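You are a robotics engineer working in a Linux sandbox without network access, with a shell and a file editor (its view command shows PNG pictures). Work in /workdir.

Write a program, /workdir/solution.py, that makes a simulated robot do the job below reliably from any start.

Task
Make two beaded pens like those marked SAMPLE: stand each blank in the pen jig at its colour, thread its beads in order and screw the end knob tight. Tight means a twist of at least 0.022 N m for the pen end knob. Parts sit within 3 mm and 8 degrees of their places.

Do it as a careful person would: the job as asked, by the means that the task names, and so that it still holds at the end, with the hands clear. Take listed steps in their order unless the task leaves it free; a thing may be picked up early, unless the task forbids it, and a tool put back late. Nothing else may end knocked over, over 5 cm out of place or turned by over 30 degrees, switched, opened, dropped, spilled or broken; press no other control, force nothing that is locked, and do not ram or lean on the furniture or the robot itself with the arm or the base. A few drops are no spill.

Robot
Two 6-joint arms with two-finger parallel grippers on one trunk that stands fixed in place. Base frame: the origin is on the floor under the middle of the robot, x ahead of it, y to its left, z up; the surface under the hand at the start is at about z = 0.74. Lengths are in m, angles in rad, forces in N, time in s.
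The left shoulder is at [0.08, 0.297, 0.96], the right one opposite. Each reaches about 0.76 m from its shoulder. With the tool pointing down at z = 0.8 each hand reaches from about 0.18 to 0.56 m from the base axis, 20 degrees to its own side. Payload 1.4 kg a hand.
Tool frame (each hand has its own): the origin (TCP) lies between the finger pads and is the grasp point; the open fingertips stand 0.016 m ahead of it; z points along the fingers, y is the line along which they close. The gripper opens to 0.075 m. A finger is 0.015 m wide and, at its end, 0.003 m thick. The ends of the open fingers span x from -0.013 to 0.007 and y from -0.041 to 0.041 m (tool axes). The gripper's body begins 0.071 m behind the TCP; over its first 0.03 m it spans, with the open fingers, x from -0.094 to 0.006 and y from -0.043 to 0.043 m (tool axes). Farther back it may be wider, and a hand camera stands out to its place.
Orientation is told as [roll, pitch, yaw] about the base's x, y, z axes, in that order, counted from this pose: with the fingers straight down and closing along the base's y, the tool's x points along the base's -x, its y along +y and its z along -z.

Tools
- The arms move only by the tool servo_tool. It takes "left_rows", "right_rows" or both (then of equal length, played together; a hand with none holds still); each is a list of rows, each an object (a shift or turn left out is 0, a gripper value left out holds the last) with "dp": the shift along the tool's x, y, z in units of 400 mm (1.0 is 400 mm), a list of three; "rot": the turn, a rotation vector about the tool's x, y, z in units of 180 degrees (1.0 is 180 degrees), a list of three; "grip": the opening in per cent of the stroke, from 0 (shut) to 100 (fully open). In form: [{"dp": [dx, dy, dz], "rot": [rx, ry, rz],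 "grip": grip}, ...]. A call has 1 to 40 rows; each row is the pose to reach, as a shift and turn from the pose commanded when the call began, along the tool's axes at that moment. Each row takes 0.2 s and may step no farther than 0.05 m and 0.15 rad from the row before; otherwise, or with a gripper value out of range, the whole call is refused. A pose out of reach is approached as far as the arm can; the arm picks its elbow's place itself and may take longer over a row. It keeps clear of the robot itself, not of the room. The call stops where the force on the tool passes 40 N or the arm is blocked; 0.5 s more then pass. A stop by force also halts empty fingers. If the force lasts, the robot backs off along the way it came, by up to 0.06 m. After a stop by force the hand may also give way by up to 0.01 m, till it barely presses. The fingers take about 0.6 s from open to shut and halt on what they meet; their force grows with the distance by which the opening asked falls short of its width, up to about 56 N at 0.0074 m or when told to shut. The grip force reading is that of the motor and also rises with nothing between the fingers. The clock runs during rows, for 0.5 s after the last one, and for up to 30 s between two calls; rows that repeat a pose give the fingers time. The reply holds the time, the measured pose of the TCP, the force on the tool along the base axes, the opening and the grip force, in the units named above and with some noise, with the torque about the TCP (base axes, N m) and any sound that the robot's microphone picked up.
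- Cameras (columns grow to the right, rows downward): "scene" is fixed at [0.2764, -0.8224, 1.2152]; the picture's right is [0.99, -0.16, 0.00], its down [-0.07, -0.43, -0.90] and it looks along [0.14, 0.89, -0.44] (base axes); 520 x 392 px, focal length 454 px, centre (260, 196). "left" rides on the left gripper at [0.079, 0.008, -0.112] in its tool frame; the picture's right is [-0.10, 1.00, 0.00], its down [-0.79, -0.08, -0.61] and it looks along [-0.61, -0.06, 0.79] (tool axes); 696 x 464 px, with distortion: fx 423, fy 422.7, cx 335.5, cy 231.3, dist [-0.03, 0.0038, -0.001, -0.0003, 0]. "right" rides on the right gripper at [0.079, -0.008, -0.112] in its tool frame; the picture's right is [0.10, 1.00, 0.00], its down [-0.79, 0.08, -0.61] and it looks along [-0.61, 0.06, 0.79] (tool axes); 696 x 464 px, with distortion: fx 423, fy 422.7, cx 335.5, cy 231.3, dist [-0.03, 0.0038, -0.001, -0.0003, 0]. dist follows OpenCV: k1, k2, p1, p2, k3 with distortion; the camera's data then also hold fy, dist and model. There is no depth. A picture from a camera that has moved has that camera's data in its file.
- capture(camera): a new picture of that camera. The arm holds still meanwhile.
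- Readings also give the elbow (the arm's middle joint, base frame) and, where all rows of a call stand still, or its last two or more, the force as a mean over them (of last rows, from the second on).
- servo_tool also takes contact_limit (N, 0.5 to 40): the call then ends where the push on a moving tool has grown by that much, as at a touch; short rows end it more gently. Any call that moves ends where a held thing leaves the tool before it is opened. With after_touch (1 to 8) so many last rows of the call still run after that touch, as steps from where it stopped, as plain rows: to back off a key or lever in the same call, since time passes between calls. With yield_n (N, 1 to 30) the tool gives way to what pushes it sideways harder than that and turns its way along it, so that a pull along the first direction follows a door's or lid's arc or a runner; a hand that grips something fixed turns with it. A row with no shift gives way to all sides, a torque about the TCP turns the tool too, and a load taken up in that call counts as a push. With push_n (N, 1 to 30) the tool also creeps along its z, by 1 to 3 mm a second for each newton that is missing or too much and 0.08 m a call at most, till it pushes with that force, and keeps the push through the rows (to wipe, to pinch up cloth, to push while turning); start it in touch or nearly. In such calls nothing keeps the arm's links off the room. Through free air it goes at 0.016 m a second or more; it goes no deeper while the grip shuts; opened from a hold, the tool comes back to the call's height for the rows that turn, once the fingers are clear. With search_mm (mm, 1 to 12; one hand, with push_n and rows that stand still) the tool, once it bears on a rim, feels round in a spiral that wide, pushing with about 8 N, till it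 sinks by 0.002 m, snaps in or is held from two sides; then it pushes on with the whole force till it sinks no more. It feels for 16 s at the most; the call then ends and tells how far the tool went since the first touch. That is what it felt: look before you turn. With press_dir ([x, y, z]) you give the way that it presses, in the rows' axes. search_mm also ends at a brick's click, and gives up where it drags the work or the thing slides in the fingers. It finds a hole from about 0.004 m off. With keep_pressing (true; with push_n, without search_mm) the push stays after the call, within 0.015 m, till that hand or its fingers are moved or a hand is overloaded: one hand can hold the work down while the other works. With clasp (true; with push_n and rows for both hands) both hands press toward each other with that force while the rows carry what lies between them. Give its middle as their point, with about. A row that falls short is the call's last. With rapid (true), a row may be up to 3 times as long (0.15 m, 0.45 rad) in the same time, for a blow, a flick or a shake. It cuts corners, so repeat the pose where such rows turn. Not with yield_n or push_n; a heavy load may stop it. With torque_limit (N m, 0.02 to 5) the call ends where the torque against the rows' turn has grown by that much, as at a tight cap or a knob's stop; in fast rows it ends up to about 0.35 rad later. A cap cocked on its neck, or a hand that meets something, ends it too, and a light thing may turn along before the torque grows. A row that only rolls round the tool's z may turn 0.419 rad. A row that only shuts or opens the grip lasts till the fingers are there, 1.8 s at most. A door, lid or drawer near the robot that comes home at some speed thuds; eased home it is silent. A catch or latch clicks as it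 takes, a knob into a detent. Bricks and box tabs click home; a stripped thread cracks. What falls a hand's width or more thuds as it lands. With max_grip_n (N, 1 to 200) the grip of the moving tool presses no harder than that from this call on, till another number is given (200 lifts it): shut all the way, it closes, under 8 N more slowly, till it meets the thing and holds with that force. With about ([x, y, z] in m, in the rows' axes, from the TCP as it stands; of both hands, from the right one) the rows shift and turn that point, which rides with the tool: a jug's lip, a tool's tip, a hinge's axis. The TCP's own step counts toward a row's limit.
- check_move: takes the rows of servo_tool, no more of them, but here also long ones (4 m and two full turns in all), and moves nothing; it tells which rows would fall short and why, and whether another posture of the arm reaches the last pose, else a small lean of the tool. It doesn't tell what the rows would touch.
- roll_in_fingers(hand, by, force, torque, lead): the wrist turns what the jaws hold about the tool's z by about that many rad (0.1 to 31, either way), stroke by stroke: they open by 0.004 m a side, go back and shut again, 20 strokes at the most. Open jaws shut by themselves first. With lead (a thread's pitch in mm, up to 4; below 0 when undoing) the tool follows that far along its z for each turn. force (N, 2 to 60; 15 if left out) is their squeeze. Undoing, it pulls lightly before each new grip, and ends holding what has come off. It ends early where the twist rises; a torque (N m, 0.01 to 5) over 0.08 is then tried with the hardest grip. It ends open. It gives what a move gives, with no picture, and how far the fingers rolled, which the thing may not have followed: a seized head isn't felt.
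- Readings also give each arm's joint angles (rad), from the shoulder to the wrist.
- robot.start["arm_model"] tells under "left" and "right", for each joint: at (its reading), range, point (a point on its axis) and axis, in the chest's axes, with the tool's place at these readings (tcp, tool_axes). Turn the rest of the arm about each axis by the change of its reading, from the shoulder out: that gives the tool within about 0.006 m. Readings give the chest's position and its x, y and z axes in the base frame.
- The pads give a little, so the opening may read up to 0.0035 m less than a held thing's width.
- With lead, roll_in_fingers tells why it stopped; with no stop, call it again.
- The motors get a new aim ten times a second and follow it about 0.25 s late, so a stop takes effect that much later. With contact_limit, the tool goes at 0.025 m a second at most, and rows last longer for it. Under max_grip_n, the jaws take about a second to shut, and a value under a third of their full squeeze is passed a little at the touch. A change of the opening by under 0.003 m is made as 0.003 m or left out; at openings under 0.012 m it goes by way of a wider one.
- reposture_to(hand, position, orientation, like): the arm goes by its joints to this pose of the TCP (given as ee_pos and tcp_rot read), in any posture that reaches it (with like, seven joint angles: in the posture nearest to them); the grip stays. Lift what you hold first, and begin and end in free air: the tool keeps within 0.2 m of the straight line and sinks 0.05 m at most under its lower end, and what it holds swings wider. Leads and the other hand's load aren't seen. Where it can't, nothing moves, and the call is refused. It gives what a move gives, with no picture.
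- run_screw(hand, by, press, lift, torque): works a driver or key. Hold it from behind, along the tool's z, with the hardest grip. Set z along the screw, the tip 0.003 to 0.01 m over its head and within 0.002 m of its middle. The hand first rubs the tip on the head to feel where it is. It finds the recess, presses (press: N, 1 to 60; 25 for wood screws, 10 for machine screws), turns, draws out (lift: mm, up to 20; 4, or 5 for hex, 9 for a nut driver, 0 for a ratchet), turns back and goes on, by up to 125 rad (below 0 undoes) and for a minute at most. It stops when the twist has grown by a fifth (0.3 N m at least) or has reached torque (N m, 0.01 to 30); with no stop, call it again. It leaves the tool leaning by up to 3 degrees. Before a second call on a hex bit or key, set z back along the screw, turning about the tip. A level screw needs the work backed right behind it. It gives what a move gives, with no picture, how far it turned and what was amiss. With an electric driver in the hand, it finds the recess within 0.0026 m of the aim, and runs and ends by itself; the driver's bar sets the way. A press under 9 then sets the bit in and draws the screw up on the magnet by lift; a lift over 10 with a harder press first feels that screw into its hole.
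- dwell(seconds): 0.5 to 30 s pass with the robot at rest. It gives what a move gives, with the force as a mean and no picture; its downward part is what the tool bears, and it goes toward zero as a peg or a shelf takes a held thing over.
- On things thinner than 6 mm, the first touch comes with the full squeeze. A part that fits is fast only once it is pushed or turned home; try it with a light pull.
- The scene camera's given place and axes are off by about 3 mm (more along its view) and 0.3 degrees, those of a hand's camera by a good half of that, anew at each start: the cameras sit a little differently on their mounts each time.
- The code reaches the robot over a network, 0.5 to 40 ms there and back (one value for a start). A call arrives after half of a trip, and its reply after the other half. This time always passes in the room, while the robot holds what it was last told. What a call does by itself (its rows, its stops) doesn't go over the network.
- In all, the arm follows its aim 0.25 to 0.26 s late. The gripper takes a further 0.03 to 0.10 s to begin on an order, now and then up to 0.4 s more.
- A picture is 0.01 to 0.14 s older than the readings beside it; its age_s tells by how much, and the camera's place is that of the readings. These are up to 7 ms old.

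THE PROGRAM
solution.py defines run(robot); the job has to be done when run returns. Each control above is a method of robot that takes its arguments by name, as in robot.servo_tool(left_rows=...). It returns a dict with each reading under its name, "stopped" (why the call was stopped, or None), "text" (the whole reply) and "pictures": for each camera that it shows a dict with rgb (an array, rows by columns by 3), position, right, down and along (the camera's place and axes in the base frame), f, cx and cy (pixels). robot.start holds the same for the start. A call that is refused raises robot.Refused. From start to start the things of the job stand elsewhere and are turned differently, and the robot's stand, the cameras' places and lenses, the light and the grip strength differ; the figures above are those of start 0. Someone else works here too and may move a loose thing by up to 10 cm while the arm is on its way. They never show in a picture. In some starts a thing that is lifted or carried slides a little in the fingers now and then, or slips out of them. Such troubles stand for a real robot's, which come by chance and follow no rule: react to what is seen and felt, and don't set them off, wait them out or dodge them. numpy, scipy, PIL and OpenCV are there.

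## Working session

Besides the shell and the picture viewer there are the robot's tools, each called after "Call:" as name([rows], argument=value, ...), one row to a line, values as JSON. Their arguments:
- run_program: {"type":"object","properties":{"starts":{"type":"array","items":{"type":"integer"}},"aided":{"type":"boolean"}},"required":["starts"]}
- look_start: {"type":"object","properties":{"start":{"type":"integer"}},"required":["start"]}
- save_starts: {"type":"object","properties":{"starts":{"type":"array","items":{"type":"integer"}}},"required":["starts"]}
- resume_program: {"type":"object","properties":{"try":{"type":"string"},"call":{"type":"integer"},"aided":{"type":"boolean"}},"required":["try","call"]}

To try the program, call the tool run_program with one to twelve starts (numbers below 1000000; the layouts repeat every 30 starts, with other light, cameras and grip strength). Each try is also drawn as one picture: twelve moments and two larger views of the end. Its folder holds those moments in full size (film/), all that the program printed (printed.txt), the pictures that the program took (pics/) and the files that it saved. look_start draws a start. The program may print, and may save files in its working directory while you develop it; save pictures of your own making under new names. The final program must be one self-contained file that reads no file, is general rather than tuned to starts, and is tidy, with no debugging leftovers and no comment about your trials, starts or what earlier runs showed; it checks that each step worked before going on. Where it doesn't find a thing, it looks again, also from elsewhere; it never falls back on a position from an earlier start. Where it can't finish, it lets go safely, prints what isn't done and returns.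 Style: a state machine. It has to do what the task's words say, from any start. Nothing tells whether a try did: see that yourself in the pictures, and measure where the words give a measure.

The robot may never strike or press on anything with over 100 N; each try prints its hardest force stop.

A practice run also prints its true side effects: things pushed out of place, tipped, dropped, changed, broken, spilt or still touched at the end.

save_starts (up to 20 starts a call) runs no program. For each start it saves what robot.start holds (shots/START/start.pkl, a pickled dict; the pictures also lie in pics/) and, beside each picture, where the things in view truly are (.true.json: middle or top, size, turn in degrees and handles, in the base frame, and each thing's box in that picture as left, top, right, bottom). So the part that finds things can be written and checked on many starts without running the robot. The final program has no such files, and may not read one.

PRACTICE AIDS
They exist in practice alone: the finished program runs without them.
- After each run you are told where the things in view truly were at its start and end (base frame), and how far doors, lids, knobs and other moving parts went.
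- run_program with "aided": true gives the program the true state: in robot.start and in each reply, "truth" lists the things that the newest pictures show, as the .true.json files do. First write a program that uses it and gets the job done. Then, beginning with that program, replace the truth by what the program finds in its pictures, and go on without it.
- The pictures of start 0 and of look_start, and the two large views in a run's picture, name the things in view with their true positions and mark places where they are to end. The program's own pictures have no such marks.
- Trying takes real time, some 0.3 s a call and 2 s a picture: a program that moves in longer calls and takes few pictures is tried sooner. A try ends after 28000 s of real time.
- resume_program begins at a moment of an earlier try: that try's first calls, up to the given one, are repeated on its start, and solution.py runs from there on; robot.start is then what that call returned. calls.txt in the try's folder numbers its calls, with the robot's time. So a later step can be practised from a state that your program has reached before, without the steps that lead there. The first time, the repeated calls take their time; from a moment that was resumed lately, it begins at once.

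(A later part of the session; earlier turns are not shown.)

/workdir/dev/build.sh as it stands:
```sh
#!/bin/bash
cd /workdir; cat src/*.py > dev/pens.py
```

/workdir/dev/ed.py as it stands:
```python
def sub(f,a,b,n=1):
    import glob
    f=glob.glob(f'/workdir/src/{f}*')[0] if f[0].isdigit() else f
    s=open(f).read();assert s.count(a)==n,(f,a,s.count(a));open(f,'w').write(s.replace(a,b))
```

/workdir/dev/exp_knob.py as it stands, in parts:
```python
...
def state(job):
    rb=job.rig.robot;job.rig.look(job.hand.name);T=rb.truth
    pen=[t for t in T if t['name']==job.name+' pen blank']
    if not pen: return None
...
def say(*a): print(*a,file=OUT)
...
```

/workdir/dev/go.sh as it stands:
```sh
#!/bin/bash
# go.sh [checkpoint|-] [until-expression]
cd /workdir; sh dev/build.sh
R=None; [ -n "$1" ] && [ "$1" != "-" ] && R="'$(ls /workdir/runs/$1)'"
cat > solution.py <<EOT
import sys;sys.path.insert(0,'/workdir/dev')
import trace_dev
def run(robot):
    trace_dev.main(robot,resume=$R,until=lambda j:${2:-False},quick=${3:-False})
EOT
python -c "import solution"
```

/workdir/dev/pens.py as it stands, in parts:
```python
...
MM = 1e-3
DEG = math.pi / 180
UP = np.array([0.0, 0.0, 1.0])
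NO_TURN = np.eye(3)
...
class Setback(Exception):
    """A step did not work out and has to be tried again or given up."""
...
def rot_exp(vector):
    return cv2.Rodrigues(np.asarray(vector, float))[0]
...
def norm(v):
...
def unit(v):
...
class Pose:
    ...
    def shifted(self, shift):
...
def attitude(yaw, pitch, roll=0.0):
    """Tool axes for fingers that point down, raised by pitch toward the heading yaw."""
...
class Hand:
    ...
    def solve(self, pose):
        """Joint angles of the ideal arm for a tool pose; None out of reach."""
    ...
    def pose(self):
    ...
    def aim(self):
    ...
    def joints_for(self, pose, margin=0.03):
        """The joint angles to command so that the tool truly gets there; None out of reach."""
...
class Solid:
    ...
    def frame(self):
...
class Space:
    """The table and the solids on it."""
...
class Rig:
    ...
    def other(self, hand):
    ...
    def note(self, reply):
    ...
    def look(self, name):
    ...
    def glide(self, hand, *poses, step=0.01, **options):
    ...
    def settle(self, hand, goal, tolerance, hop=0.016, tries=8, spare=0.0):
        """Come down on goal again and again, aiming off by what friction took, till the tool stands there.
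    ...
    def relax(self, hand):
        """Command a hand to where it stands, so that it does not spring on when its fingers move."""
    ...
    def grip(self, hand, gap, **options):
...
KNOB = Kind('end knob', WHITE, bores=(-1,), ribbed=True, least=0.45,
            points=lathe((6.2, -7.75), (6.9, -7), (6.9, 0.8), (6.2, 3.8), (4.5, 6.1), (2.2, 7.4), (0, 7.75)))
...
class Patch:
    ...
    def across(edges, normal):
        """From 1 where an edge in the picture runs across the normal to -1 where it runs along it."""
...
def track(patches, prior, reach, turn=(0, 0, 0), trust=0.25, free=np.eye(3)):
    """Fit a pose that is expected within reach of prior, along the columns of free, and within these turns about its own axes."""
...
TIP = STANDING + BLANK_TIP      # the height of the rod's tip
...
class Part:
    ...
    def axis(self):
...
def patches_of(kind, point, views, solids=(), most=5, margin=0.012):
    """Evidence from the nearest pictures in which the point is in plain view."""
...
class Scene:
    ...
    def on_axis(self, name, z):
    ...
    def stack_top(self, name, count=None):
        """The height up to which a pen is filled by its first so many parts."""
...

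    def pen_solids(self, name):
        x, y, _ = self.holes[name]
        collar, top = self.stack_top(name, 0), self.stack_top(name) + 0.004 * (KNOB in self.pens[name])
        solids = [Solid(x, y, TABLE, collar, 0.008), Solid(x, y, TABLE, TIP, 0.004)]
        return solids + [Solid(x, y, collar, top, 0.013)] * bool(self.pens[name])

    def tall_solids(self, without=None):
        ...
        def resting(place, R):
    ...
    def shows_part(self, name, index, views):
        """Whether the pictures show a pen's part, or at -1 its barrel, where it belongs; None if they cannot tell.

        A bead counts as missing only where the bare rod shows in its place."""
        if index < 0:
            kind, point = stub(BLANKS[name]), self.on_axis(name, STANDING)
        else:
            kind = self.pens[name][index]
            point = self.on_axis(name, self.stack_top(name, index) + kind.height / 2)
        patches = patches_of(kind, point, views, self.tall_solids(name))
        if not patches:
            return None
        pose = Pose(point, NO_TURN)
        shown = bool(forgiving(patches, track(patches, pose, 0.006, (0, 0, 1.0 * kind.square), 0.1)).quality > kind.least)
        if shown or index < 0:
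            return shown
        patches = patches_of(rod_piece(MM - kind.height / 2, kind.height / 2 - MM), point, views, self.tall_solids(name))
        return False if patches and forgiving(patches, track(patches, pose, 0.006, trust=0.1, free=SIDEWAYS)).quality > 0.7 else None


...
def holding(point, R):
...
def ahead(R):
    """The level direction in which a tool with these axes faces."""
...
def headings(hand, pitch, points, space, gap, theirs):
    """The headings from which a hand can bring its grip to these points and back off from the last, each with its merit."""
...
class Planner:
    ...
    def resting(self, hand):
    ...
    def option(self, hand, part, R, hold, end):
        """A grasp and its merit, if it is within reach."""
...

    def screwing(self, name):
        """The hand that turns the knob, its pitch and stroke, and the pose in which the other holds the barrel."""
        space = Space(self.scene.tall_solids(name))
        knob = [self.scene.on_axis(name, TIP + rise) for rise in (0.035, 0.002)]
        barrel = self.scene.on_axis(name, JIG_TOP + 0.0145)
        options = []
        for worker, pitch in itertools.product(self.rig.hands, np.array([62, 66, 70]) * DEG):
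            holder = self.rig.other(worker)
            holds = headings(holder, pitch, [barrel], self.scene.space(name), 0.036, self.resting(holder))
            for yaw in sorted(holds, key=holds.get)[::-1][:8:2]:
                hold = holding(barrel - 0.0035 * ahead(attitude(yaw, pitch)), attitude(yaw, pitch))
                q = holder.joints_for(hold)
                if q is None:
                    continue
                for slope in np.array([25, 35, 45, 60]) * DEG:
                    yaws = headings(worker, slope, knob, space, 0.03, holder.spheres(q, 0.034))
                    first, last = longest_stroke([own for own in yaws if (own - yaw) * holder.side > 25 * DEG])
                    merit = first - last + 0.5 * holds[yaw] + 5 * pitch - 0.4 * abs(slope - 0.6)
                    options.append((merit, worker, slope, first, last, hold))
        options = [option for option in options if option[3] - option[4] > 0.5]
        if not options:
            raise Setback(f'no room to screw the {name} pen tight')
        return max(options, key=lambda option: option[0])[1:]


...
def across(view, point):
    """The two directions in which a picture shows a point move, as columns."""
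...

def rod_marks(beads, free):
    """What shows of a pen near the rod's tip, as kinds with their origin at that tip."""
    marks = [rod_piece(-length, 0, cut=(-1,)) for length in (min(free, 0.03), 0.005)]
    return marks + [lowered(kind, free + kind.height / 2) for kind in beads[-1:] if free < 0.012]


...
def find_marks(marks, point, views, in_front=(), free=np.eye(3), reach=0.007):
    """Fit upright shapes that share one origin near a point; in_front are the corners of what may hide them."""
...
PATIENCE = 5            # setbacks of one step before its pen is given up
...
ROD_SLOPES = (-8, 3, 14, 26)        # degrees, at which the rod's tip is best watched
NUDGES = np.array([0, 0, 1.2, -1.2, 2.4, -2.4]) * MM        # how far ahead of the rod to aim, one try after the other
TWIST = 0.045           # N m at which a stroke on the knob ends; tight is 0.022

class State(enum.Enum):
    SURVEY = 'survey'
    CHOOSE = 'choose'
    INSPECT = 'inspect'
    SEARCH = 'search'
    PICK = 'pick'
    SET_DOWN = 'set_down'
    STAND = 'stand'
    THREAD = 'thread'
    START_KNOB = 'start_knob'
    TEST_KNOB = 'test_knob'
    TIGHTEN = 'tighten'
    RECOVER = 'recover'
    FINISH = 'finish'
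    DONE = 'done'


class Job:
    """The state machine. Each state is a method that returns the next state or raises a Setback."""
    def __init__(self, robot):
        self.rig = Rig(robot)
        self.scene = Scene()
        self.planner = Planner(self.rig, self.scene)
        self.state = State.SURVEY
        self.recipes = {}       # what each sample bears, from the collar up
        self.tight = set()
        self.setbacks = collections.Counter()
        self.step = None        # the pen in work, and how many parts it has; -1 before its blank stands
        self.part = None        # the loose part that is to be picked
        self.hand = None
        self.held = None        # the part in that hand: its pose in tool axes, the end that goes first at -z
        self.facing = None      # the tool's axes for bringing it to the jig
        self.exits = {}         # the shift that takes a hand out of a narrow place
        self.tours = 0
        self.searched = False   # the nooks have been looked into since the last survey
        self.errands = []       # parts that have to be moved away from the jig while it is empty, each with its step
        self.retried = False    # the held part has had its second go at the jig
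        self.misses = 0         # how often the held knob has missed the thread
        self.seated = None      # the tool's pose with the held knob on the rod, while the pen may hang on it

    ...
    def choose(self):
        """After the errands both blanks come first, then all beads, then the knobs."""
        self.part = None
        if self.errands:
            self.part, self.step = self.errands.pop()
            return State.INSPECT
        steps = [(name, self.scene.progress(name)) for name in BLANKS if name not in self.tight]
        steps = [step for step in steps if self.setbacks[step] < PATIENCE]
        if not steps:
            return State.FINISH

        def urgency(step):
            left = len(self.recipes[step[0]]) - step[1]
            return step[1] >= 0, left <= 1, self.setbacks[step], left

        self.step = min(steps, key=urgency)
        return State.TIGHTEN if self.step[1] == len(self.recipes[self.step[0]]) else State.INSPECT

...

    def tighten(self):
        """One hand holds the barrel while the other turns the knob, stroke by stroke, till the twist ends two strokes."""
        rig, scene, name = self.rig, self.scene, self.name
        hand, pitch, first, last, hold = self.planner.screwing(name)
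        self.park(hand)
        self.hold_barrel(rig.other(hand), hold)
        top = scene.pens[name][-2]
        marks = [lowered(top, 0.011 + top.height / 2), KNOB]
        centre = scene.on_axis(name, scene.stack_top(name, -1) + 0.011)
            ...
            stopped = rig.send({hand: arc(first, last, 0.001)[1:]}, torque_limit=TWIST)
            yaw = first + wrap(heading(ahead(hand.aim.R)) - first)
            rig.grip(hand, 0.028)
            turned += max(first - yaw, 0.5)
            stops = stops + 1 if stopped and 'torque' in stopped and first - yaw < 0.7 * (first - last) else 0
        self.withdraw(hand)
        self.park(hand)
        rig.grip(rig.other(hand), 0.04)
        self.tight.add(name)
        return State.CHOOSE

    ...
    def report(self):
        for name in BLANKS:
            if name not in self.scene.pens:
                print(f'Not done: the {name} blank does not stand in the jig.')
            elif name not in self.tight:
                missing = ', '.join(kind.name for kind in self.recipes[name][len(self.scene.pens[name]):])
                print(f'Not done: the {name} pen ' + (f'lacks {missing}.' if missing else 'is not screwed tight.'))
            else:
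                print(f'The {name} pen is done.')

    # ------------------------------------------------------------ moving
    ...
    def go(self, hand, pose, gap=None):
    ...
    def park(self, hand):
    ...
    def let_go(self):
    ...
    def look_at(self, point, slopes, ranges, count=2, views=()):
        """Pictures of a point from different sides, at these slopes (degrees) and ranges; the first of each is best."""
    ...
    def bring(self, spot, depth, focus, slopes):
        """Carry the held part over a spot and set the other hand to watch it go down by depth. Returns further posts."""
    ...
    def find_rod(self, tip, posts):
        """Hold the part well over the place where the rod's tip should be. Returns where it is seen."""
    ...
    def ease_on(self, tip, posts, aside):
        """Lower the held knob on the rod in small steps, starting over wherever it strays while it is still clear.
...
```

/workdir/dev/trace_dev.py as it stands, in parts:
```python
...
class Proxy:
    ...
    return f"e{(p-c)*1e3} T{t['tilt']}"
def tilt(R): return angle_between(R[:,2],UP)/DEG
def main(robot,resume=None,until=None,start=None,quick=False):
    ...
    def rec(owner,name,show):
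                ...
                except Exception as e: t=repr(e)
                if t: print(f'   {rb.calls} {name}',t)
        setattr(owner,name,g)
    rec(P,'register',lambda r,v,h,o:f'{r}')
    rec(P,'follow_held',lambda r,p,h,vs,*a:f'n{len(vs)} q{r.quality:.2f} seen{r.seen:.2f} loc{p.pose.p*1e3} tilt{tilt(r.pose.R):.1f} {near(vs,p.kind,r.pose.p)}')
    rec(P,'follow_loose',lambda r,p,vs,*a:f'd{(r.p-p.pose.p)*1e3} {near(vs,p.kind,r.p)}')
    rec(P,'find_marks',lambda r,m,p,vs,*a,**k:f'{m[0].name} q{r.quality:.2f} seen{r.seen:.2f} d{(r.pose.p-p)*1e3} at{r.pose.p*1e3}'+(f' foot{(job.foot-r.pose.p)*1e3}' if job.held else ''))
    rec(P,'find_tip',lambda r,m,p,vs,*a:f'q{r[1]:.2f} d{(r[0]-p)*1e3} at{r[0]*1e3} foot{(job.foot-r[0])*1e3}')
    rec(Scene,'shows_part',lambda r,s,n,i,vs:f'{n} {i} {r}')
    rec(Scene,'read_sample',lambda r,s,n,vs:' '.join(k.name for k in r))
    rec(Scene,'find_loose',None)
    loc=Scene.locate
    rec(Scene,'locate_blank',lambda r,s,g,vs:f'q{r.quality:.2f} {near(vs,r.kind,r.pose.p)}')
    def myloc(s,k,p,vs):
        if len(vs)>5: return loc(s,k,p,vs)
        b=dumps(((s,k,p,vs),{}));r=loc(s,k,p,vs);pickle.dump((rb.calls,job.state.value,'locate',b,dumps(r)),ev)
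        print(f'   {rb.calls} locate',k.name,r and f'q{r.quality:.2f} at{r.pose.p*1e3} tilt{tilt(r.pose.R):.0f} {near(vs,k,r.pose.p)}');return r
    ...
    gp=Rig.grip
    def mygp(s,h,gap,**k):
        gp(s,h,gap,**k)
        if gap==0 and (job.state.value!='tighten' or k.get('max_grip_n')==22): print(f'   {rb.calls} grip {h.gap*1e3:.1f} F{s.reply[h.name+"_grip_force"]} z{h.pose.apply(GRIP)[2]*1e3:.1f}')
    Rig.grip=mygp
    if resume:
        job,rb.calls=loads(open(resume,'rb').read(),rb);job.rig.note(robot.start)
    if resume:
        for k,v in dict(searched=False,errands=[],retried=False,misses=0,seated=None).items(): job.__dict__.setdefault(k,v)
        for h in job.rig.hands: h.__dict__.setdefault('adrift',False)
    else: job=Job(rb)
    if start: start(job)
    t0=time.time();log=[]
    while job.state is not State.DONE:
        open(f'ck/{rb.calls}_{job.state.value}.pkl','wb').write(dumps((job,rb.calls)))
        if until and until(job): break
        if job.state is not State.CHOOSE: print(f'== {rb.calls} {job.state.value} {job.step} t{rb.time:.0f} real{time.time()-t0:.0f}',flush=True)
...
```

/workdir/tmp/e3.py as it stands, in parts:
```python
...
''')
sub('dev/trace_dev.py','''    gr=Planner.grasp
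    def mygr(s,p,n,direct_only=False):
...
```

```bash
cd /workdir; cat > tmp/e1.py <<'EOF'
import sys;sys.path.insert(0,'dev')
from ed import sub
sub('75',"def rod_marks(beads, free):",'''def find_skew(parts, points, views, solids):
    """How far the middle one of three stacked parts stands beside the line between the others; None if they do not show."""
    sides, offsets = [], []
    share = (points[1][2] - points[0][2]) / (points[2][2] - points[0][2])
    for view in views:
        patches = [patches_of(kind, point, [view], solids, margin=0.014) for kind, point in zip(parts, points)]
        if all(patches):
            fits = [track(own, Pose(point, NO_TURN), 0.01, (0, 0, 1.0 * kind.square), 0.06, across(view, point))
                    for own, kind, point in zip(patches, parts, points)]
            if all(fit.quality > kind.least for fit, kind in zip(fits, parts)):
                below, middle, above = (fit.pose.p for fit in fits)
                sides.append(patches[1][0].frame.R[:, 0])
                offsets.append(sides[-1] @ (middle - (1 - share) * below - share * above))
    if len(sides) < 2:
        return None
    sides = np.array(sides)
    return np.linalg.solve(sides.T @ sides + 0.05 * np.eye(3), sides.T @ offsets)


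def rod_marks(beads, free):''')
sub('80',"    TIGHTEN = 'tighten'\n","    REVIEW = 'review'\n    STRAIGHTEN = 'straighten'\n    TIGHTEN = 'tighten'\n")
sub('80',"        self.tight = set()\n","        self.tight = set()\n        self.skews = {}         # how far the top bead of a reviewed pen stands off the rod, if too far\n        self.squeezes = collections.Counter()\n")
sub('80',"return State.TIGHTEN if self.step[1]","return State.REVIEW if self.step[1]")
sub('80',"    def tighten(self):",'''    def review(self):
        """Before the knob is tightened and after, see from the side whether it has jammed the top bead off the rod's axis."""
        scene, name = self.scene, self.name
        points = [scene.middle(name, index) for index in (-3, -2, -1)]
        views = []
        for count in (3, 5):
            views = self.look_at(points[1], (12, 25), (0.19, 0.23, 0.28), count, views)
            skew = find_skew(scene.pens[name][-3:], points, views, scene.tall_solids(name))
            if skew is not None:
                break
        self.skews.pop(name, None)
        if skew is not None and norm(skew) > PLAY:
            self.skews[name] = skew
            if self.squeezes[name] < PATIENCE:
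                return State.STRAIGHTEN
        return State.CHOOSE if name in self.tight else State.TIGHTEN

    def straighten(self):
        """Squeeze a jammed bead back in line with its neighbours."""
        rig, scene, name = self.rig, self.scene, self.name
        self.squeezes[name] += 1
        self.tight.discard(name)
        centre = scene.middle(name, -2)
        hand, R = self.planner.squeezing(name, centre, self.skews[name])
        self.park(rig.other(hand))
        self.go(hand, holding(centre + 0.04 * UP, R), 0.034)
        self.exits[hand] = 0.04 * UP
        view = rig.look(hand.name)
        centre = find_marks(scene.pens[name][-2:-1], centre, [view], free=across(view, centre), reach=0.011).pose.p
        rig.settle(hand, holding(centre - 0.003 * UP - self.skews[name] / 2, R), 0.001, 0.006, 3)
        rig.relax(hand)
        rig.grip(hand, 0, max_grip_n=40)
        rig.note(rig.robot.dwell(seconds=2))
        rig.grip(hand, 0.034)
        return State.REVIEW

    def tighten(self):''')
sub('80',"        self.tight.add(name)\n        return State.CHOOSE","        self.tight.add(name)\n        return State.REVIEW")
sub('80',"TWIST = 0.045 ","PLAY = 1.8 * MM         # a bead that stands farther off the rod's axis is jammed\nTWIST = 0.045 ")
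sub('80',"""            else:
                print(f'The {name} pen is done.')""","""            elif name in self.skews:
                print(f'Not done: the top bead of the {name} pen sits askew.')
            else:
                print(f'The {name} pen is done.')""")
sub('60',"    def pen_solids(self, name):",'''    def middle(self, name, index):
        """Where a part of a pen belongs."""
        return self.on_axis(name, self.stack_top(name, index) + self.pens[name][index].height / 2)

    def pen_solids(self, name):''')
sub('60',"""            kind = self.pens[name][index]
            point = self.on_axis(name, self.stack_top(name, index) + kind.height / 2)
""","""            kind, point = self.pens[name][index], self.middle(name, index)
""")
sub('70',"    def screwing(self, name):",'''    def squeezing(self, name, centre, way):
        """The hand and the tool's axes for closing on a point of a pen, as nearly as may be along a way."""
        space, pitch = Space(self.scene.tall_solids(name)), 45 * DEG
        options = [(abs(attitude(yaw, pitch)[:, 1] @ unit(way)) + 0.1 * merit, hand, attitude(yaw, pitch)) for hand in self.rig.hands
                   for yaw, merit in headings(hand, pitch, [centre + 0.04 * UP, centre], space, 0.034, self.resting(hand)).items()]
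        if not options:
            raise Setback(f'no room to straighten the {name} pen')
        return max(options, key=lambda option: option[0])[1:]

    def screwing(self, name):''')
sub('dev/trace_dev.py',"    rec(Scene,'shows_part'","    rec(P,'find_skew',lambda r,k,p,vs,*a:f'n{len(vs)} {r*1e3} |{norm(r)*1e3:.1f}| true {true_skew(vs,p)}')\n    rec(Scene,'shows_part'")
sub('dev/trace_dev.py',"def tilt(R):","""def true_skew(vs,p):
    for v in vs[::-1]:
        s=sorted([np.array(t['centre']) for t in v.truth if norm(np.array(t['centre'])[:2]-p[1][:2])<.016 and .878<t['centre'][2]<.925],key=lambda c:c[2])
        if len(s)==3: w=(s[1][2]-s[0][2])/(s[2][2]-s[0][2]);return (s[1]-(1-w)*s[0]-w*s[2])[:2]*1e3
def tilt(R):""")
sub('dev/trace_dev.py',"misses=0,seated=None)","misses=0,seated=None,skews={},squeezes=collections.Counter())")
EOF
python tmp/e1.py; grep -n "def note" -A14 src/30*; grep -n "def grip" -A14 src/30*; grep -n "def relax" -A10 src/30*
sh dev/build.sh; cat > solution.py <<'EOF'
import sys;sys.path.insert(0,'/workdir/dev')
import trace_dev
def st(j): j.state=trace_dev.State.REVIEW
def run(robot):
    trace_dev.main(robot,resume='/workdir/runs/077_start45/ck/jam.pkl',start=st,until=lambda j:j.state.value=='choose')
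EOF
python -c "import solution"
```

```text
115:    def note(self, reply):
116-        self.reply = reply
117-        self.thuds += 'thud' in reply.get('text', '')
118-        for hand in self.hands:
119-            R = Rotation.from_euler('xyz', reply[f'{hand.name}_tcp_rot']).as_matrix() @ FINGERS_DOWN
120-            pose = Pose(np.array(reply[f'{hand.name}_ee_pos'], float), R)
121-            q = np.array(reply[f'{hand.name}_joint angles'], float)[[0, 1, 3, 4, 5, 6]]
122-            tool, points, axes = hand.chain(q)
123-            jacobian = np.vstack([np.cross(axes, tool.p - points).T / 0.15, axes.T / 0.7, np.eye(6)])
124-            q += np.linalg.lstsq(jacobian, np.r_[(pose.p - tool.p) / 0.15, rot_log(R @ tool.R.T) / 0.7, np.zeros(6)],
125-                                 rcond=None)[0]
126-            if hand.read is not None:
127-                hand.lag = float(np.clip(hand.lag + (q[0] - hand.read[0]) / JOINT_PLAY[0], -1, 1))
128-            hand.read = q
129-            hand.gap = reply[f'{hand.name}_finger_gap']
305:    def grip(self, hand, gap, **options):
306-        self.send({hand: [hand.told]}, {hand: gap}, **options)
307-
308-    def viewpoints(self, hand, target, space, merit, ranges, slopes, other_at=()):
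309-        """Joint angles from which the hand's camera sees target, the best by merit(sight line, range) first, if it has any.
310-
311-        They leave room for the other hand at all the poses other_at, and look past it at the first of these."""
312-        other = self.other(hand)
313-        theirs = [other.spheres(q, other.gap) for q in map(other.reach, other_at)] or [other.spheres(other.told, other.gap)]
314-        apart = space.distances(np.r_[target, 0.004][None])[0] > 0
315-        options = []
316-        for bearing, slope, reach in itertools.product(np.arange(0, 360, 12) * DEG, slopes, ranges):
317-            sight = attitude(bearing, math.pi / 2 - slope)
318-            worth = merit(sight[:, 2], reach)
319-            if worth is None:
301:    def relax(self, hand):
302-        """Command a hand to where it stands, so that it does not spring on when its fingers move."""
303-        self.send({hand: [hand.read.copy()]})
304-
305-    def grip(self, hand, gap, **options):
306-        self.send({hand: [hand.told]}, {hand: gap}, **options)
307-
308-    def viewpoints(self, hand, target, space, merit, ranges, slopes, other_at=()):
309-        """Joint angles from which the hand's camera sees target, the best by merit(sight line, range) first, if it has any.
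310-
311-        They leave room for the other hand at all the poses other_at, and look past it at the first of these."""
```

Call:
resume_program(try="077_start45", call=730, aided=true)

```text
start 45: the program ran to its end; ended at 1367 s after 272 calls; force stops 0; side effects: none; picture: runs/078_start45/film.png
truly, at the start (base frame, m): pink pen blank middle [0.651, 0.131, 0.827], turned -74.0 degrees; cream ball bead middle [0.533, -0.099, 0.748], turned -9.0 degrees; gold spacer bead middle [0.386, -0.283, 0.752], turned -91.0 degrees; red book bead middle [0.554, 0.204, 0.751], turned 157.0 degrees; gold spacer bead middle [0.626, -0.025, 0.744], turned -12.0 degrees; pink ball bead middle [0.317, 0.021, 0.748], turned 30.0 degrees; teal pen blank middle [0.635, 0.189, 0.827], turned -74.0 degrees; purple cube bead middle [0.516, 0.192, 0.755], turned -166.0 degrees; yellow daisy bead middle [0.434, -0.284, 0.753], turned -91.0 degrees; white barrel bead middle [0.375, -0.001, 0.75], turned 53.0 degrees; gold spacer bead middle [0.388, -0.191, 0.752], turned -91.0 degrees; green ball bead middle [0.652, 0.031, 0.748], turned -92.0 degrees; pen end knob middle [0.495, 0.302, 0.756], turned 147.0 degrees; pen end knob middle [0.458, 0.202, 0.756], turned -90.0 degrees; orange cube bead middle [0.387, -0.237, 0.755], turned -91.0 degrees; blue ball bead middle [0.458, 0.294, 0.756], turned -90.0 degrees
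truly, at the end (base frame, m): pink pen blank middle [0.497, 0.045, 0.828], turned -135.0 degrees; cream ball bead middle [0.496, 0.045, 0.842], turned 69.0 degrees; gold spacer bead middle [0.496, 0.045, 0.854], turned -66.0 degrees; red book bead middle [0.496, 0.046, 0.869], turned 155.0 degrees; gold spacer bead middle [0.498, -0.026, 0.884], turned -9.0 degrees; pink ball bead middle [0.496, 0.043, 0.896], turned 143.0 degrees; teal pen blank middle [0.498, -0.026, 0.828], turned -58.0 degrees; purple cube bead middle [0.498, -0.026, 0.841], turned 140.0 degrees; yellow daisy bead middle [0.498, -0.025, 0.854], turned -57.0 degrees; white barrel bead middle [0.498, -0.026, 0.869], turned 45.0 degrees; gold spacer bead middle [0.496, 0.045, 0.884], turned -56.0 degrees; green ball bead middle [0.497, -0.026, 0.896], turned -98.0 degrees; pen end knob middle [0.495, 0.302, 0.756], turned 146.0 degrees; pen end knob middle [0.495, 0.045, 0.913], turned -35.0 degrees; pen blank holder middle [0.639, 0.16, 0.76], turned -74.0 degrees; bead board middle [0.481, 0.225, 0.746], turned -90.0 degrees

SUM calls 1002 t 1366 real 1591 pens {'pink': 6, 'teal': 5} tight {'pink'} setbacks []
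```

```bash
cd /workdir; grep -v -E "settle|TEXT|STOP" runs/078_start45/log.txt | cut -c1-130 | head -60
```

```text
== 730 review ('pink', 6) t0 real0
   739 find_skew n3 [-1.6 -5.1  0. ] |5.3| true [-0.6 -6. ]
== 739 straighten ('pink', 6) t843 real10
   742 find_marks pink ball q1.71 seen1.00 d[ 0.  -1.2  0.7] at[496.7  43.9 896.5]
   747 grip 16.5 F44.1 z896.0
== 749 review ('pink', 6) t859 real38
   759 find_skew n3 [ 2.7 -3.2  0. ] |4.2| true [ 2.6 -3.6]
== 759 straighten ('pink', 6) t871 real47
   764 find_marks pink ball q1.82 seen1.00 d[ 6.8 -7.4  0.5] at[503.5  37.6 896.3]
   769 grip 16.8 F37.9 z893.6
== 771 review ('pink', 6) t894 real82
   783 find_skew n3 [-0.2 -3.2  0. ] |3.2| true [-1. -4.]
== 783 straighten ('pink', 6) t912 real94
   786 find_marks pink ball q1.48 seen1.00 d[ 1.  -2.2  2.9] at[497.7  42.8 898.7]
   789 grip 16.8 F33.5 z895.4
== 791 review ('pink', 6) t926 real124
   801 find_skew n3 [ 0.3 -1.4  0. ] |1.5| true [-0.4 -2. ]
== 801 tighten ('pink', 6) t935 real132
   804 find_marks pink blank q1.06 seen1.00 d[0.7 0.6 0. ] at[497.4  45.6 795. ]
   809 grip 10.9 F22.7 z803.5
   817 find_marks pink ball q0.90 seen0.88 d[ 0.5 -3.4  2.3] at[497.2  41.6 917.1]
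   819 find_marks pink ball q0.21 seen0.09 d[ 1.9  0.2 -0.3] at[498.6  45.2 914.5]
== 912 review ('pink', 6) t1245 real1375
   922 find_skew n3 [-0.7 -3.3  0. ] |3.4| true [-0.6 -3. ]
== 922 straighten ('pink', 6) t1259 real1384
   925 find_marks pink ball q1.18 seen1.00 d[ 0.  -2.3  1.7] at[496.7  42.7 897.5]
   929 grip 17.2 F34.9 z894.8
== 931 review ('pink', 6) t1273 real1405
   941 find_skew n3 [-0.3 -1.8  0. ] |1.9| true [ 0.4 -2. ]
== 941 straighten ('pink', 6) t1286 real1413
   944 find_marks pink ball q1.19 seen1.00 d[-0.3 -4.3  1. ] at[496.3  40.7 896.8]
   949 grip 17.2 F33.9 z893.0
== 951 review ('pink', 6) t1302 real1446
   961 find_skew n3 [-0.5 -1.7  0. ] |1.7| true [-0.  -1.4]
== 961 tighten ('pink', 6) t1311 real1452
   964 find_marks pink blank q1.23 seen1.00 d[0.7 0.6 0. ] at[497.4  45.6 795. ]
   969 grip 10.9 F22.5 z802.8
   977 find_marks pink ball q0.66 seen0.84 d[-0.2 -1.6 -0. ] at[496.5  43.5 914.8]
   979 find_marks pink ball q0.00 seen0.00 d[0. 0. 0.] at[496.7  45.  914.8]
== 992 review ('pink', 6) t1352 real1583
   1002 find_skew n3 [ 0.2 -2.6  0. ] |2.6| true [ 0.4 -2. ]
Not done: the top bead of the pink pen sits askew.
Not done: the teal pen lacks end knob.
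```

```bash
cd /workdir; cat > tmp/e2.py <<'EOF'
import sys;sys.path.insert(0,'dev')
from ed import sub
sub('80',"holding(centre - 0.003 * UP - self.skews[name] / 2, R)","holding(centre + 0.003 * UP, R)")
sub('80','"""Squeeze a jammed bead back in line with its neighbours."""','"""Squeeze a jammed bead back in line: one pad bears on the bead, the other on the knob."""')
s=open('src/70_plan.py').read();a=s.index("    def squeezing(");b=s.index("    def screwing(")
s=s[:a]+'''    def squeezing(self, name, centre, way):
        """The hand and the tool's axes for closing on a point of a pen, as nearly as may be along a way, and leaning that way."""
        space, pitch = Space(self.scene.tall_solids(name)), 45 * DEG
        options = []
        for hand in self.rig.hands:
            for yaw, merit in headings(hand, pitch, [centre + 0.04 * UP, centre], space, 0.04, self.resting(hand)).items():
                along = attitude(yaw, pitch)[:, 1] @ unit(way)
                R = rot_exp(-math.copysign(10 * DEG, along) * ahead(attitude(yaw, pitch))) @ attitude(yaw, pitch)
                if all(hand.joints_for(holding(centre + rise * UP, R), 0.05) is not None for rise in (0, 0.04)):
                    options.append((abs(along) + 0.1 * merit, hand, R))
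        if not options:
            raise Setback(f'no room to straighten the {name} pen')
        return max(options, key=lambda option: option[0])[1:]

'''+s[b:]
open('src/70_plan.py','w').write(s)
EOF
python tmp/e2.py; sh dev/build.sh; python - <<'EOF'
import sys;sys.path.insert(0,'dev')
from pens import *
R=attitude(.3,.8);print(R[:,1],ahead(R),np.cross(UP,R[:,1]),rot_exp(-.17*ahead(R))@UP)
EOF
sed -i "s/j.state.value=='choose'/j.state.value=='tighten'/" solution.py
```

```text
[-0.29552021  0.95533649  0.        ] [ 0.95533649  0.29552021 -0.        ] [-0.95533649 -0.29552021  0.        ] [-0.0499968   0.16162607  0.98558477]
```

Call:
resume_program(try="077_start45", call=730, aided=true)

```text
start 45: the program ran to its end; ended at 901 s after 47 calls; force stops 0; side effects: none; picture: runs/079_start45/film.png
truly, at the start (base frame, m): pink pen blank middle [0.651, 0.131, 0.827], turned -74.0 degrees; cream ball bead middle [0.533, -0.099, 0.748], turned -9.0 degrees; gold spacer bead middle [0.386, -0.283, 0.752], turned -91.0 degrees; red book bead middle [0.554, 0.204, 0.751], turned 157.0 degrees; gold spacer bead middle [0.626, -0.025, 0.744], turned -12.0 degrees; pink ball bead middle [0.317, 0.021, 0.748], turned 30.0 degrees; teal pen blank middle [0.635, 0.189, 0.827], turned -74.0 degrees; purple cube bead middle [0.516, 0.192, 0.755], turned -166.0 degrees; yellow daisy bead middle [0.434, -0.284, 0.753], turned -91.0 degrees; white barrel bead middle [0.375, -0.001, 0.75], turned 53.0 degrees; gold spacer bead middle [0.388, -0.191, 0.752], turned -91.0 degrees; green ball bead middle [0.652, 0.031, 0.748], turned -92.0 degrees; pen end knob middle [0.495, 0.302, 0.756], turned 147.0 degrees; pen end knob middle [0.458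, 0.202, 0.756], turned -90.0 degrees; orange cube bead middle [0.387, -0.237, 0.755], turned -91.0 degrees; blue ball bead middle [0.458, 0.294, 0.756], turned -90.0 degrees
truly, at the end (base frame, m): pink pen blank middle [0.499, 0.046, 0.828], turned -58.0 degrees; cream ball bead middle [0.5, 0.046, 0.842], turned 129.0 degrees; gold spacer bead middle [0.5, 0.046, 0.854], turned -5.0 degrees; red book bead middle [0.501, 0.047, 0.869], turned -136.0 degrees; gold spacer bead middle [0.498, -0.026, 0.884], turned -9.0 degrees; pink ball bead middle [0.501, 0.048, 0.896], turned -148.0 degrees; teal pen blank middle [0.498, -0.026, 0.828], turned -58.0 degrees; purple cube bead middle [0.498, -0.026, 0.841], turned 140.0 degrees; yellow daisy bead middle [0.498, -0.025, 0.854], turned -57.0 degrees; white barrel bead middle [0.498, -0.026, 0.869], turned 45.0 degrees; gold spacer bead middle [0.501, 0.047, 0.884], turned -10.0 degrees; green ball bead middle [0.497, -0.026, 0.896], turned -98.0 degrees; pen end knob middle [0.495, 0.302, 0.756], turned 146.0 degrees; pen end knob middle [0.501, 0.048, 0.915], turned 177.0 degrees; orange cube bead middle [0.385, -0.237, 0.755], turned -91.0 degrees; bead board middle [0.481, 0.225, 0.746], turned -90.0 degrees

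SUM calls 777 t 901 real 79 pens {'pink': 6, 'teal': 5} tight set() setbacks []
```

```bash
cd /workdir; grep -v -E "settle|TEXT|STOP" runs/079_start45/log.txt | cut -c1-130 | head -60
```

```text
== 730 review ('pink', 6) t0 real0
   739 find_skew n3 [-1.5 -5.1  0. ] |5.3| true [-0.6 -6. ]
== 739 straighten ('pink', 6) t843 real9
   742 find_marks pink ball q1.73 seen1.00 d[-0.1 -2.   0.9] at[496.6  43.  896.7]
   746 grip 11.9 F35.9 z903.7
== 748 review ('pink', 6) t858 real33
   758 find_skew n3 [ 3.8  0.1 -0. ] |3.8| true [4.6 0. ]
== 758 straighten ('pink', 6) t870 real41
   761 find_marks pink ball q1.89 seen1.00 d[10.7 -0.4  0.2] at[507.4  44.6 896. ]
   765 grip 16.5 F37.1 z899.0
== 767 review ('pink', 6) t890 real71
   777 find_skew n3 [-0.7  0.9 -0. ] |1.1| true [0.  0.6]
Not done: the pink pen is not screwed tight.
Not done: the teal pen lacks end knob.
```

```bash
cd /workdir; grep -E "settle|STOP" runs/079_start45/log.txt | cut -c1-130 | head; grep -E "^74[3-7] " runs/079_start45/moves.txt | cut -c1-170; sed -n '/def settle/,/def relax/p' src/30*; grep -n "^GRIP" src/*
```

```text
   744 settle n2 miss[0.9 0.5 0.6]
   763 settle n2 miss[-0.7 -0.5 -0. ]
743 l 4 t849.5 grip [497.2  43.6 901.9] lag [0.6 0.6 2.2] dq [0.05, -0.13, -0.28, 0.36, 0.14, 0.08] gap33.7 F [1.3, -1.3, 0.9] 
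744 l 4 t850.8 grip [497.5  43.6 900.4] lag [1.  0.3 2.4] dq [-0.01, -0.16, -0.16, 0.05, 0.3, 0.11] gap33.7 F [1.8, -3.2, 0.6] 
745 l 1 t851.6 grip [497.7  43.3 900.7] lag [ 0.3 -0.3  0.3] dq [-0.04, -0.01, -0.01, -0.08, -0.04, 0.02] gap33.7 F [0.1, -0.6, 0.3] 
746 l 1 t854.4 grip [505.9  34.6 903.7] lag [ 8.4 -9.   3.3] dq [-0.3, 0.53, -0.36, -2.82, -1.02, 1.17] gap11.9 F [2.9, -0.4, -0.2] {'max_grip_n': 40}
    def settle(self, hand, goal, tolerance, hop=0.016, tries=8, spare=0.0):
        """Come down on goal again and again, aiming off by what friction took, till the tool stands there.

        The first aim lies higher by spare. Returns the goal, raised if the tool bears on something before it gets there."""
        target, highs = hand.reach(goal), []
        bias = hand.reach(goal.shifted(spare * UP)) - target
        borne = 0.0         # the part of the last miss that is too large for friction
        for attempt in range(tries):
            above = hand.reach(goal.shifted((hop + 1.5 * borne) * UP))
            path = self.sweep(hand, hand.told, above + bias) + list(np.linspace(above, target, 3) + bias)
            if self.send({hand: path}):
                raise Setback(f'the {hand.name} hand was stopped')
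            miss = hand.pose.apply(GRIP) - goal.apply(GRIP)
            if norm(miss * [1, 1, 0.35]) < tolerance * (1 + 0.15 * attempt):
                break
            highs = highs[-2:] + [miss[2]]
            if attempt >= 2 and min(highs) > 0.0015 and np.ptp(highs) < min(0.4 * min(highs), 0.0012):
                return self.settle(hand, goal.shifted((miss[2] + 0.5 * MM) * UP), tolerance, hop, tries - 1)
            borne = max(miss[2] - 0.004, 0.0)
            bias -= (0.8 if attempt < 2 else 0.5) * (hand.read - hand.reach(goal.shifted(borne * UP)))
        return goal

    def relax(self, hand):
src/20_arm.py:14:GRIP = np.array([0.001, 0.0, 0.0095])       # where a held part sits between the pads
```

```bash
cd /workdir; python - <<'EOF'
import sys;sys.path.insert(0,'dev')
from ed import sub
sub('80',"holding(centre + 0.003 * UP, R)","holding(centre, R)")
sub('70',"math.copysign(10 * DEG","math.copysign(8 * DEG")
EOF
sh dev/build.sh
cat > dev/knob6.py <<'EOF'
import sys;sys.path.insert(0,'/workdir/dev')
import exp_knob,trace_dev
from exp_knob import *
def jam(self,nx,ny):
    rig, hand = self.rig, self.hand
    tip = self.scene.on_axis(self.name, TIP)
    posts=self.bring(tip, self.descent, tip, ROD_SLOPES)
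    for k in range(5):
        self.ease_on(self.find_rod(tip,posts),posts,np.array([nx,ny,0])*MM*(1-.12*k));rig.glide(hand,self.seated,step=.002)
        b=state(self);say('on',*b[1][-3:],'zig%.1f'%b[2])
        if b[0][-1]['centre'][2]<.9175: break
        rig.glide(hand,hand.aim.shifted(.015*UP),step=.004)
    self.exits[hand]=.035*UP;self.scene.pens[self.name].append(KNOB);self.let_go();self.park(rig.other(hand));self.park(hand)
    self.step=(self.name,6)
    return State.REVIEW
def make(ck,nx,ny):
    def go(robot):
        exp_knob.OUT=sys.stdout
        Job.start_knob=lambda self:jam(self,nx,ny)
        trace_dev.main(robot,resume='/workdir/runs/'+ck,until=lambda j:j.state.value=='tighten')
        print(*[l.strip()[:75] for l in open('log.txt') if 'find_skew' in l or ' grip ' in l],sep='\n')
    return go
EOF
cat > dev/k6.sh <<'EOF'
cd /workdir; cat > solution.py <<EOT
import sys;sys.path.insert(0,'/workdir/dev')
import knob6
run=knob6.make('$1',$2,$3)
EOT
python -c "import solution"
EOF
ls runs/04[5-9]*/ck runs/05*/ck runs/06*/ck 2>/dev/null | grep -c start_knob; ls -d runs/06*/ck/*start_knob* | tail -12; sh dev/k6.sh 045_start45/ck/663_start_knob.pkl -1.7 1.6
```

```text
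71
runs/060_start45/ck/663_start_knob.pkl
runs/061_start45/ck/663_start_knob.pkl
runs/062_start45/ck/663_start_knob.pkl
runs/063_start45/ck/663_start_knob.pkl
runs/067_start45/ck/663_start_knob.pkl
runs/068_start72/ck/815_start_knob.pkl
runs/069_start72/ck/815_start_knob.pkl
```

Call:
resume_program(try="045_start45", call=663, aided=true)

```text
start 45: the program ran to its end; ended at 816 s after 46 calls; force stops 0; side effects: none; picture: runs/080_start45/film.png
truly, at the start (base frame, m): pink pen blank middle [0.651, 0.131, 0.827], turned -74.0 degrees; cream ball bead middle [0.533, -0.099, 0.748], turned -9.0 degrees; gold spacer bead middle [0.386, -0.283, 0.752], turned -91.0 degrees; red book bead middle [0.554, 0.204, 0.751], turned 157.0 degrees; gold spacer bead middle [0.626, -0.025, 0.744], turned -12.0 degrees; pink ball bead middle [0.317, 0.021, 0.748], turned 30.0 degrees; teal pen blank middle [0.635, 0.189, 0.827], turned -74.0 degrees; purple cube bead middle [0.516, 0.192, 0.755], turned -166.0 degrees; yellow daisy bead middle [0.434, -0.284, 0.753], turned -91.0 degrees; white barrel bead middle [0.375, -0.001, 0.75], turned 53.0 degrees; gold spacer bead middle [0.388, -0.191, 0.752], turned -91.0 degrees; green ball bead middle [0.652, 0.031, 0.748], turned -92.0 degrees; pen end knob middle [0.495, 0.302, 0.756], turned 147.0 degrees; pen end knob middle [0.458, 0.202, 0.756], turned -90.0 degrees; orange cube bead middle [0.387, -0.237, 0.755], turned -91.0 degrees; blue ball bead middle [0.458, 0.294, 0.756], turned -90.0 degrees
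truly, at the end (base frame, m): pink pen blank middle [0.497, 0.046, 0.828], turned -116.0 degrees; cream ball bead middle [0.497, 0.046, 0.842], turned 11.0 degrees; gold spacer bead middle [0.497, 0.046, 0.854], turned -98.0 degrees; red book bead middle [0.497, 0.046, 0.869], turned 153.0 degrees; gold spacer bead middle [0.498, -0.026, 0.884], turned -9.0 degrees; pink ball bead middle [0.496, 0.047, 0.896], turned 71.0 degrees; teal pen blank middle [0.498, -0.026, 0.828], turned -58.0 degrees; purple cube bead middle [0.498, -0.026, 0.841], turned 140.0 degrees; yellow daisy bead middle [0.498, -0.025, 0.854], turned -57.0 degrees; white barrel bead middle [0.498, -0.026, 0.869], turned 45.0 degrees; gold spacer bead middle [0.496, 0.047, 0.884], turned -79.0 degrees; green ball bead middle [0.497, -0.026, 0.896], turned -98.0 degrees; pen end knob middle [0.495, 0.302, 0.756], turned 146.0 degrees; pen end knob middle [0.496, 0.047, 0.916], turned -53.0 degrees; pen blank holder middle [0.639, 0.16, 0.76], turned -74.0 degrees; bead board middle [0.481, 0.225, 0.746], turned -90.0 degrees
on (3,-3,884|2) (2,-4,896|2) (1,-2,917|1) zig1.1

SUM calls 709 t 816 real 52 pens {'pink': 6, 'teal': 5} tight set() setbacks []
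709 find_skew n3 [ 0.  -0.4  0. ] |0.4| true [0. 0.]
```

```bash
cd /workdir; sh dev/k6.sh 045_start45/ck/663_start_knob.pkl 1.9 1.3
```

```text
(no output)
```

Call:
resume_program(try="045_start45", call=663, aided=true)

```text
start 45: the program ran to its end; ended at 879 s after 108 calls; force stops 0; side effects: none; picture: runs/081_start45/film.png
truly, at the start (base frame, m): pink pen blank middle [0.651, 0.131, 0.827], turned -74.0 degrees; cream ball bead middle [0.533, -0.099, 0.748], turned -9.0 degrees; gold spacer bead middle [0.386, -0.283, 0.752], turned -91.0 degrees; red book bead middle [0.554, 0.204, 0.751], turned 157.0 degrees; gold spacer bead middle [0.626, -0.025, 0.744], turned -12.0 degrees; pink ball bead middle [0.317, 0.021, 0.748], turned 30.0 degrees; teal pen blank middle [0.635, 0.189, 0.827], turned -74.0 degrees; purple cube bead middle [0.516, 0.192, 0.755], turned -166.0 degrees; yellow daisy bead middle [0.434, -0.284, 0.753], turned -91.0 degrees; white barrel bead middle [0.375, -0.001, 0.75], turned 53.0 degrees; gold spacer bead middle [0.388, -0.191, 0.752], turned -91.0 degrees; green ball bead middle [0.652, 0.031, 0.748], turned -92.0 degrees; pen end knob middle [0.495, 0.302, 0.756], turned 147.0 degrees; pen end knob middle [0.458, 0.202, 0.756], turned -90.0 degrees; orange cube bead middle [0.387, -0.237, 0.755], turned -91.0 degrees; blue ball bead middle [0.458, 0.294, 0.756], turned -90.0 degrees
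truly, at the end (base frame, m): pink pen blank middle [0.497, 0.044, 0.828], turned -115.0 degrees; cream ball bead middle [0.497, 0.043, 0.842], turned 9.0 degrees; gold spacer bead middle [0.497, 0.044, 0.854], turned -107.0 degrees; red book bead middle [0.495, 0.043, 0.869], turned 149.0 degrees; gold spacer bead middle [0.498, -0.026, 0.884], turned -9.0 degrees; pink ball bead middle [0.495, 0.042, 0.896], turned 49.0 degrees; teal pen blank middle [0.498, -0.026, 0.828], turned -58.0 degrees; purple cube bead middle [0.498, -0.026, 0.841], turned 140.0 degrees; yellow daisy bead middle [0.498, -0.025, 0.854], turned -57.0 degrees; white barrel bead middle [0.498, -0.026, 0.869], turned 45.0 degrees; gold spacer bead middle [0.496, 0.043, 0.884], turned -74.0 degrees; green ball bead middle [0.497, -0.026, 0.896], turned -98.0 degrees; pen end knob middle [0.495, 0.302, 0.756], turned 146.0 degrees; pen end knob middle [0.758, 0.014, 0.748], turned -58.0 degrees; bead board middle [0.481, 0.225, 0.746], turned -90.0 degrees; pen blank holder middle [0.639, 0.16, 0.76], turned -74.0 degrees
on (1,-3,884|2) (0,-4,896|2) (3,-3,917|2) zig0.9

SUM calls 771 t 878 real 112 pens {'pink': 6, 'teal': 5} tight set() setbacks []
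765 find_skew None
771 find_skew None
```

```bash
cd /workdir; cat > solution.py <<'EOF'
import sys;sys.path.insert(0,'/workdir/dev')
import trace_dev
def st(j): j.state=trace_dev.State.REVIEW
def run(robot):
    trace_dev.main(robot,resume='/workdir/runs/077_start45/ck/jam.pkl',start=st,until=lambda j:j.state.value=='tighten')
    print(*[l.strip()[:75] for l in open('log.txt') if 'find_skew' in l or ' grip ' in l],sep='\n')
    print(*[l.strip()[:75] for l in open('moves.txt') if 'max_grip' in l],sep='\n')
EOF
```

```text
(no output)
```

Call:
resume_program(try="077_start45", call=730, aided=true)

```text
start 45: the program ran to its end; ended at 933 s after 70 calls; force stops 0; side effects: none; picture: runs/082_start45/film.png
truly, at the start (base frame, m): pink pen blank middle [0.651, 0.131, 0.827], turned -74.0 degrees; cream ball bead middle [0.533, -0.099, 0.748], turned -9.0 degrees; gold spacer bead middle [0.386, -0.283, 0.752], turned -91.0 degrees; red book bead middle [0.554, 0.204, 0.751], turned 157.0 degrees; gold spacer bead middle [0.626, -0.025, 0.744], turned -12.0 degrees; pink ball bead middle [0.317, 0.021, 0.748], turned 30.0 degrees; teal pen blank middle [0.635, 0.189, 0.827], turned -74.0 degrees; purple cube bead middle [0.516, 0.192, 0.755], turned -166.0 degrees; yellow daisy bead middle [0.434, -0.284, 0.753], turned -91.0 degrees; white barrel bead middle [0.375, -0.001, 0.75], turned 53.0 degrees; gold spacer bead middle [0.388, -0.191, 0.752], turned -91.0 degrees; green ball bead middle [0.652, 0.031, 0.748], turned -92.0 degrees; pen end knob middle [0.495, 0.302, 0.756], turned 147.0 degrees; pen end knob middle [0.458, 0.202, 0.756], turned -90.0 degrees; orange cube bead middle [0.387, -0.237, 0.755], turned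 -91.0 degrees; blue ball bead middle [0.458, 0.294, 0.756], turned -90.0 degrees
truly, at the end (base frame, m): pink pen blank middle [0.499, 0.046, 0.828], turned -56.0 degrees; cream ball bead middle [0.5, 0.047, 0.842], turned 125.0 degrees; gold spacer bead middle [0.5, 0.047, 0.854], turned -10.0 degrees; red book bead middle [0.5, 0.048, 0.869], turned -141.0 degrees; gold spacer bead middle [0.498, -0.026, 0.884], turned -9.0 degrees; pink ball bead middle [0.501, 0.049, 0.896], turned -138.0 degrees; teal pen blank middle [0.498, -0.026, 0.828], turned -58.0 degrees; purple cube bead middle [0.498, -0.026, 0.841], turned 140.0 degrees; yellow daisy bead middle [0.498, -0.025, 0.854], turned -57.0 degrees; white barrel bead middle [0.498, -0.026, 0.869], turned 45.0 degrees; gold spacer bead middle [0.5, 0.048, 0.884], turned -14.0 degrees; green ball bead middle [0.497, -0.026, 0.896], turned -98.0 degrees; pen end knob middle [0.495, 0.302, 0.756], turned 146.0 degrees; pen end knob middle [0.502, 0.049, 0.915], turned -176.0 degrees; bead board middle [0.409, -0.214, 0.746], turned -91.0 degrees; orange cube bead middle [0.385, -0.237, 0.755], turned -91.0 degrees

SUM calls 800 t 932 real 110 pens {'pink': 6, 'teal': 5} tight set() setbacks []
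739 find_skew n3 [-1.7 -4.9  0. ] |5.2| true [-0.6 -6. ]
745 grip 16.5 F34.6 z899.4
757 find_skew n3 [ 2.4 -2.9  0. ] |3.7| true [ 3.  -3.6]
766 grip 16.8 F31.7 z898.7
780 find_skew n3 [ 2.7  0.8 -0. ] |2.8| true [3.6 0.6]
788 grip 16.5 F38.4 z893.5
800 find_skew n3 [-1.  -0.3  0. ] |1.1| true [0.2 0.6]
745 l 1 t851.9 grip [499.   35.1 899.4] lag [ 2.9 -8.5  1.3] dq [-0.03, 0.3
766 r 1 t884.7 grip [509.2  39.9 898.7] lag [ 7.9 -1.9  1.1] dq [0.05, 0.22
788 l 1 t918.2 grip [503.   46.4 893.5] lag [-1.6 -0.9 -1.5] dq [0.05, -0.1
```

```bash
cd /workdir; sh dev/go.sh - ; cat solution.py
```

```text
import sys;sys.path.insert(0,'/workdir/dev')
import trace_dev
def run(robot):
    trace_dev.main(robot,resume=None,until=lambda j:False,quick=False)
```

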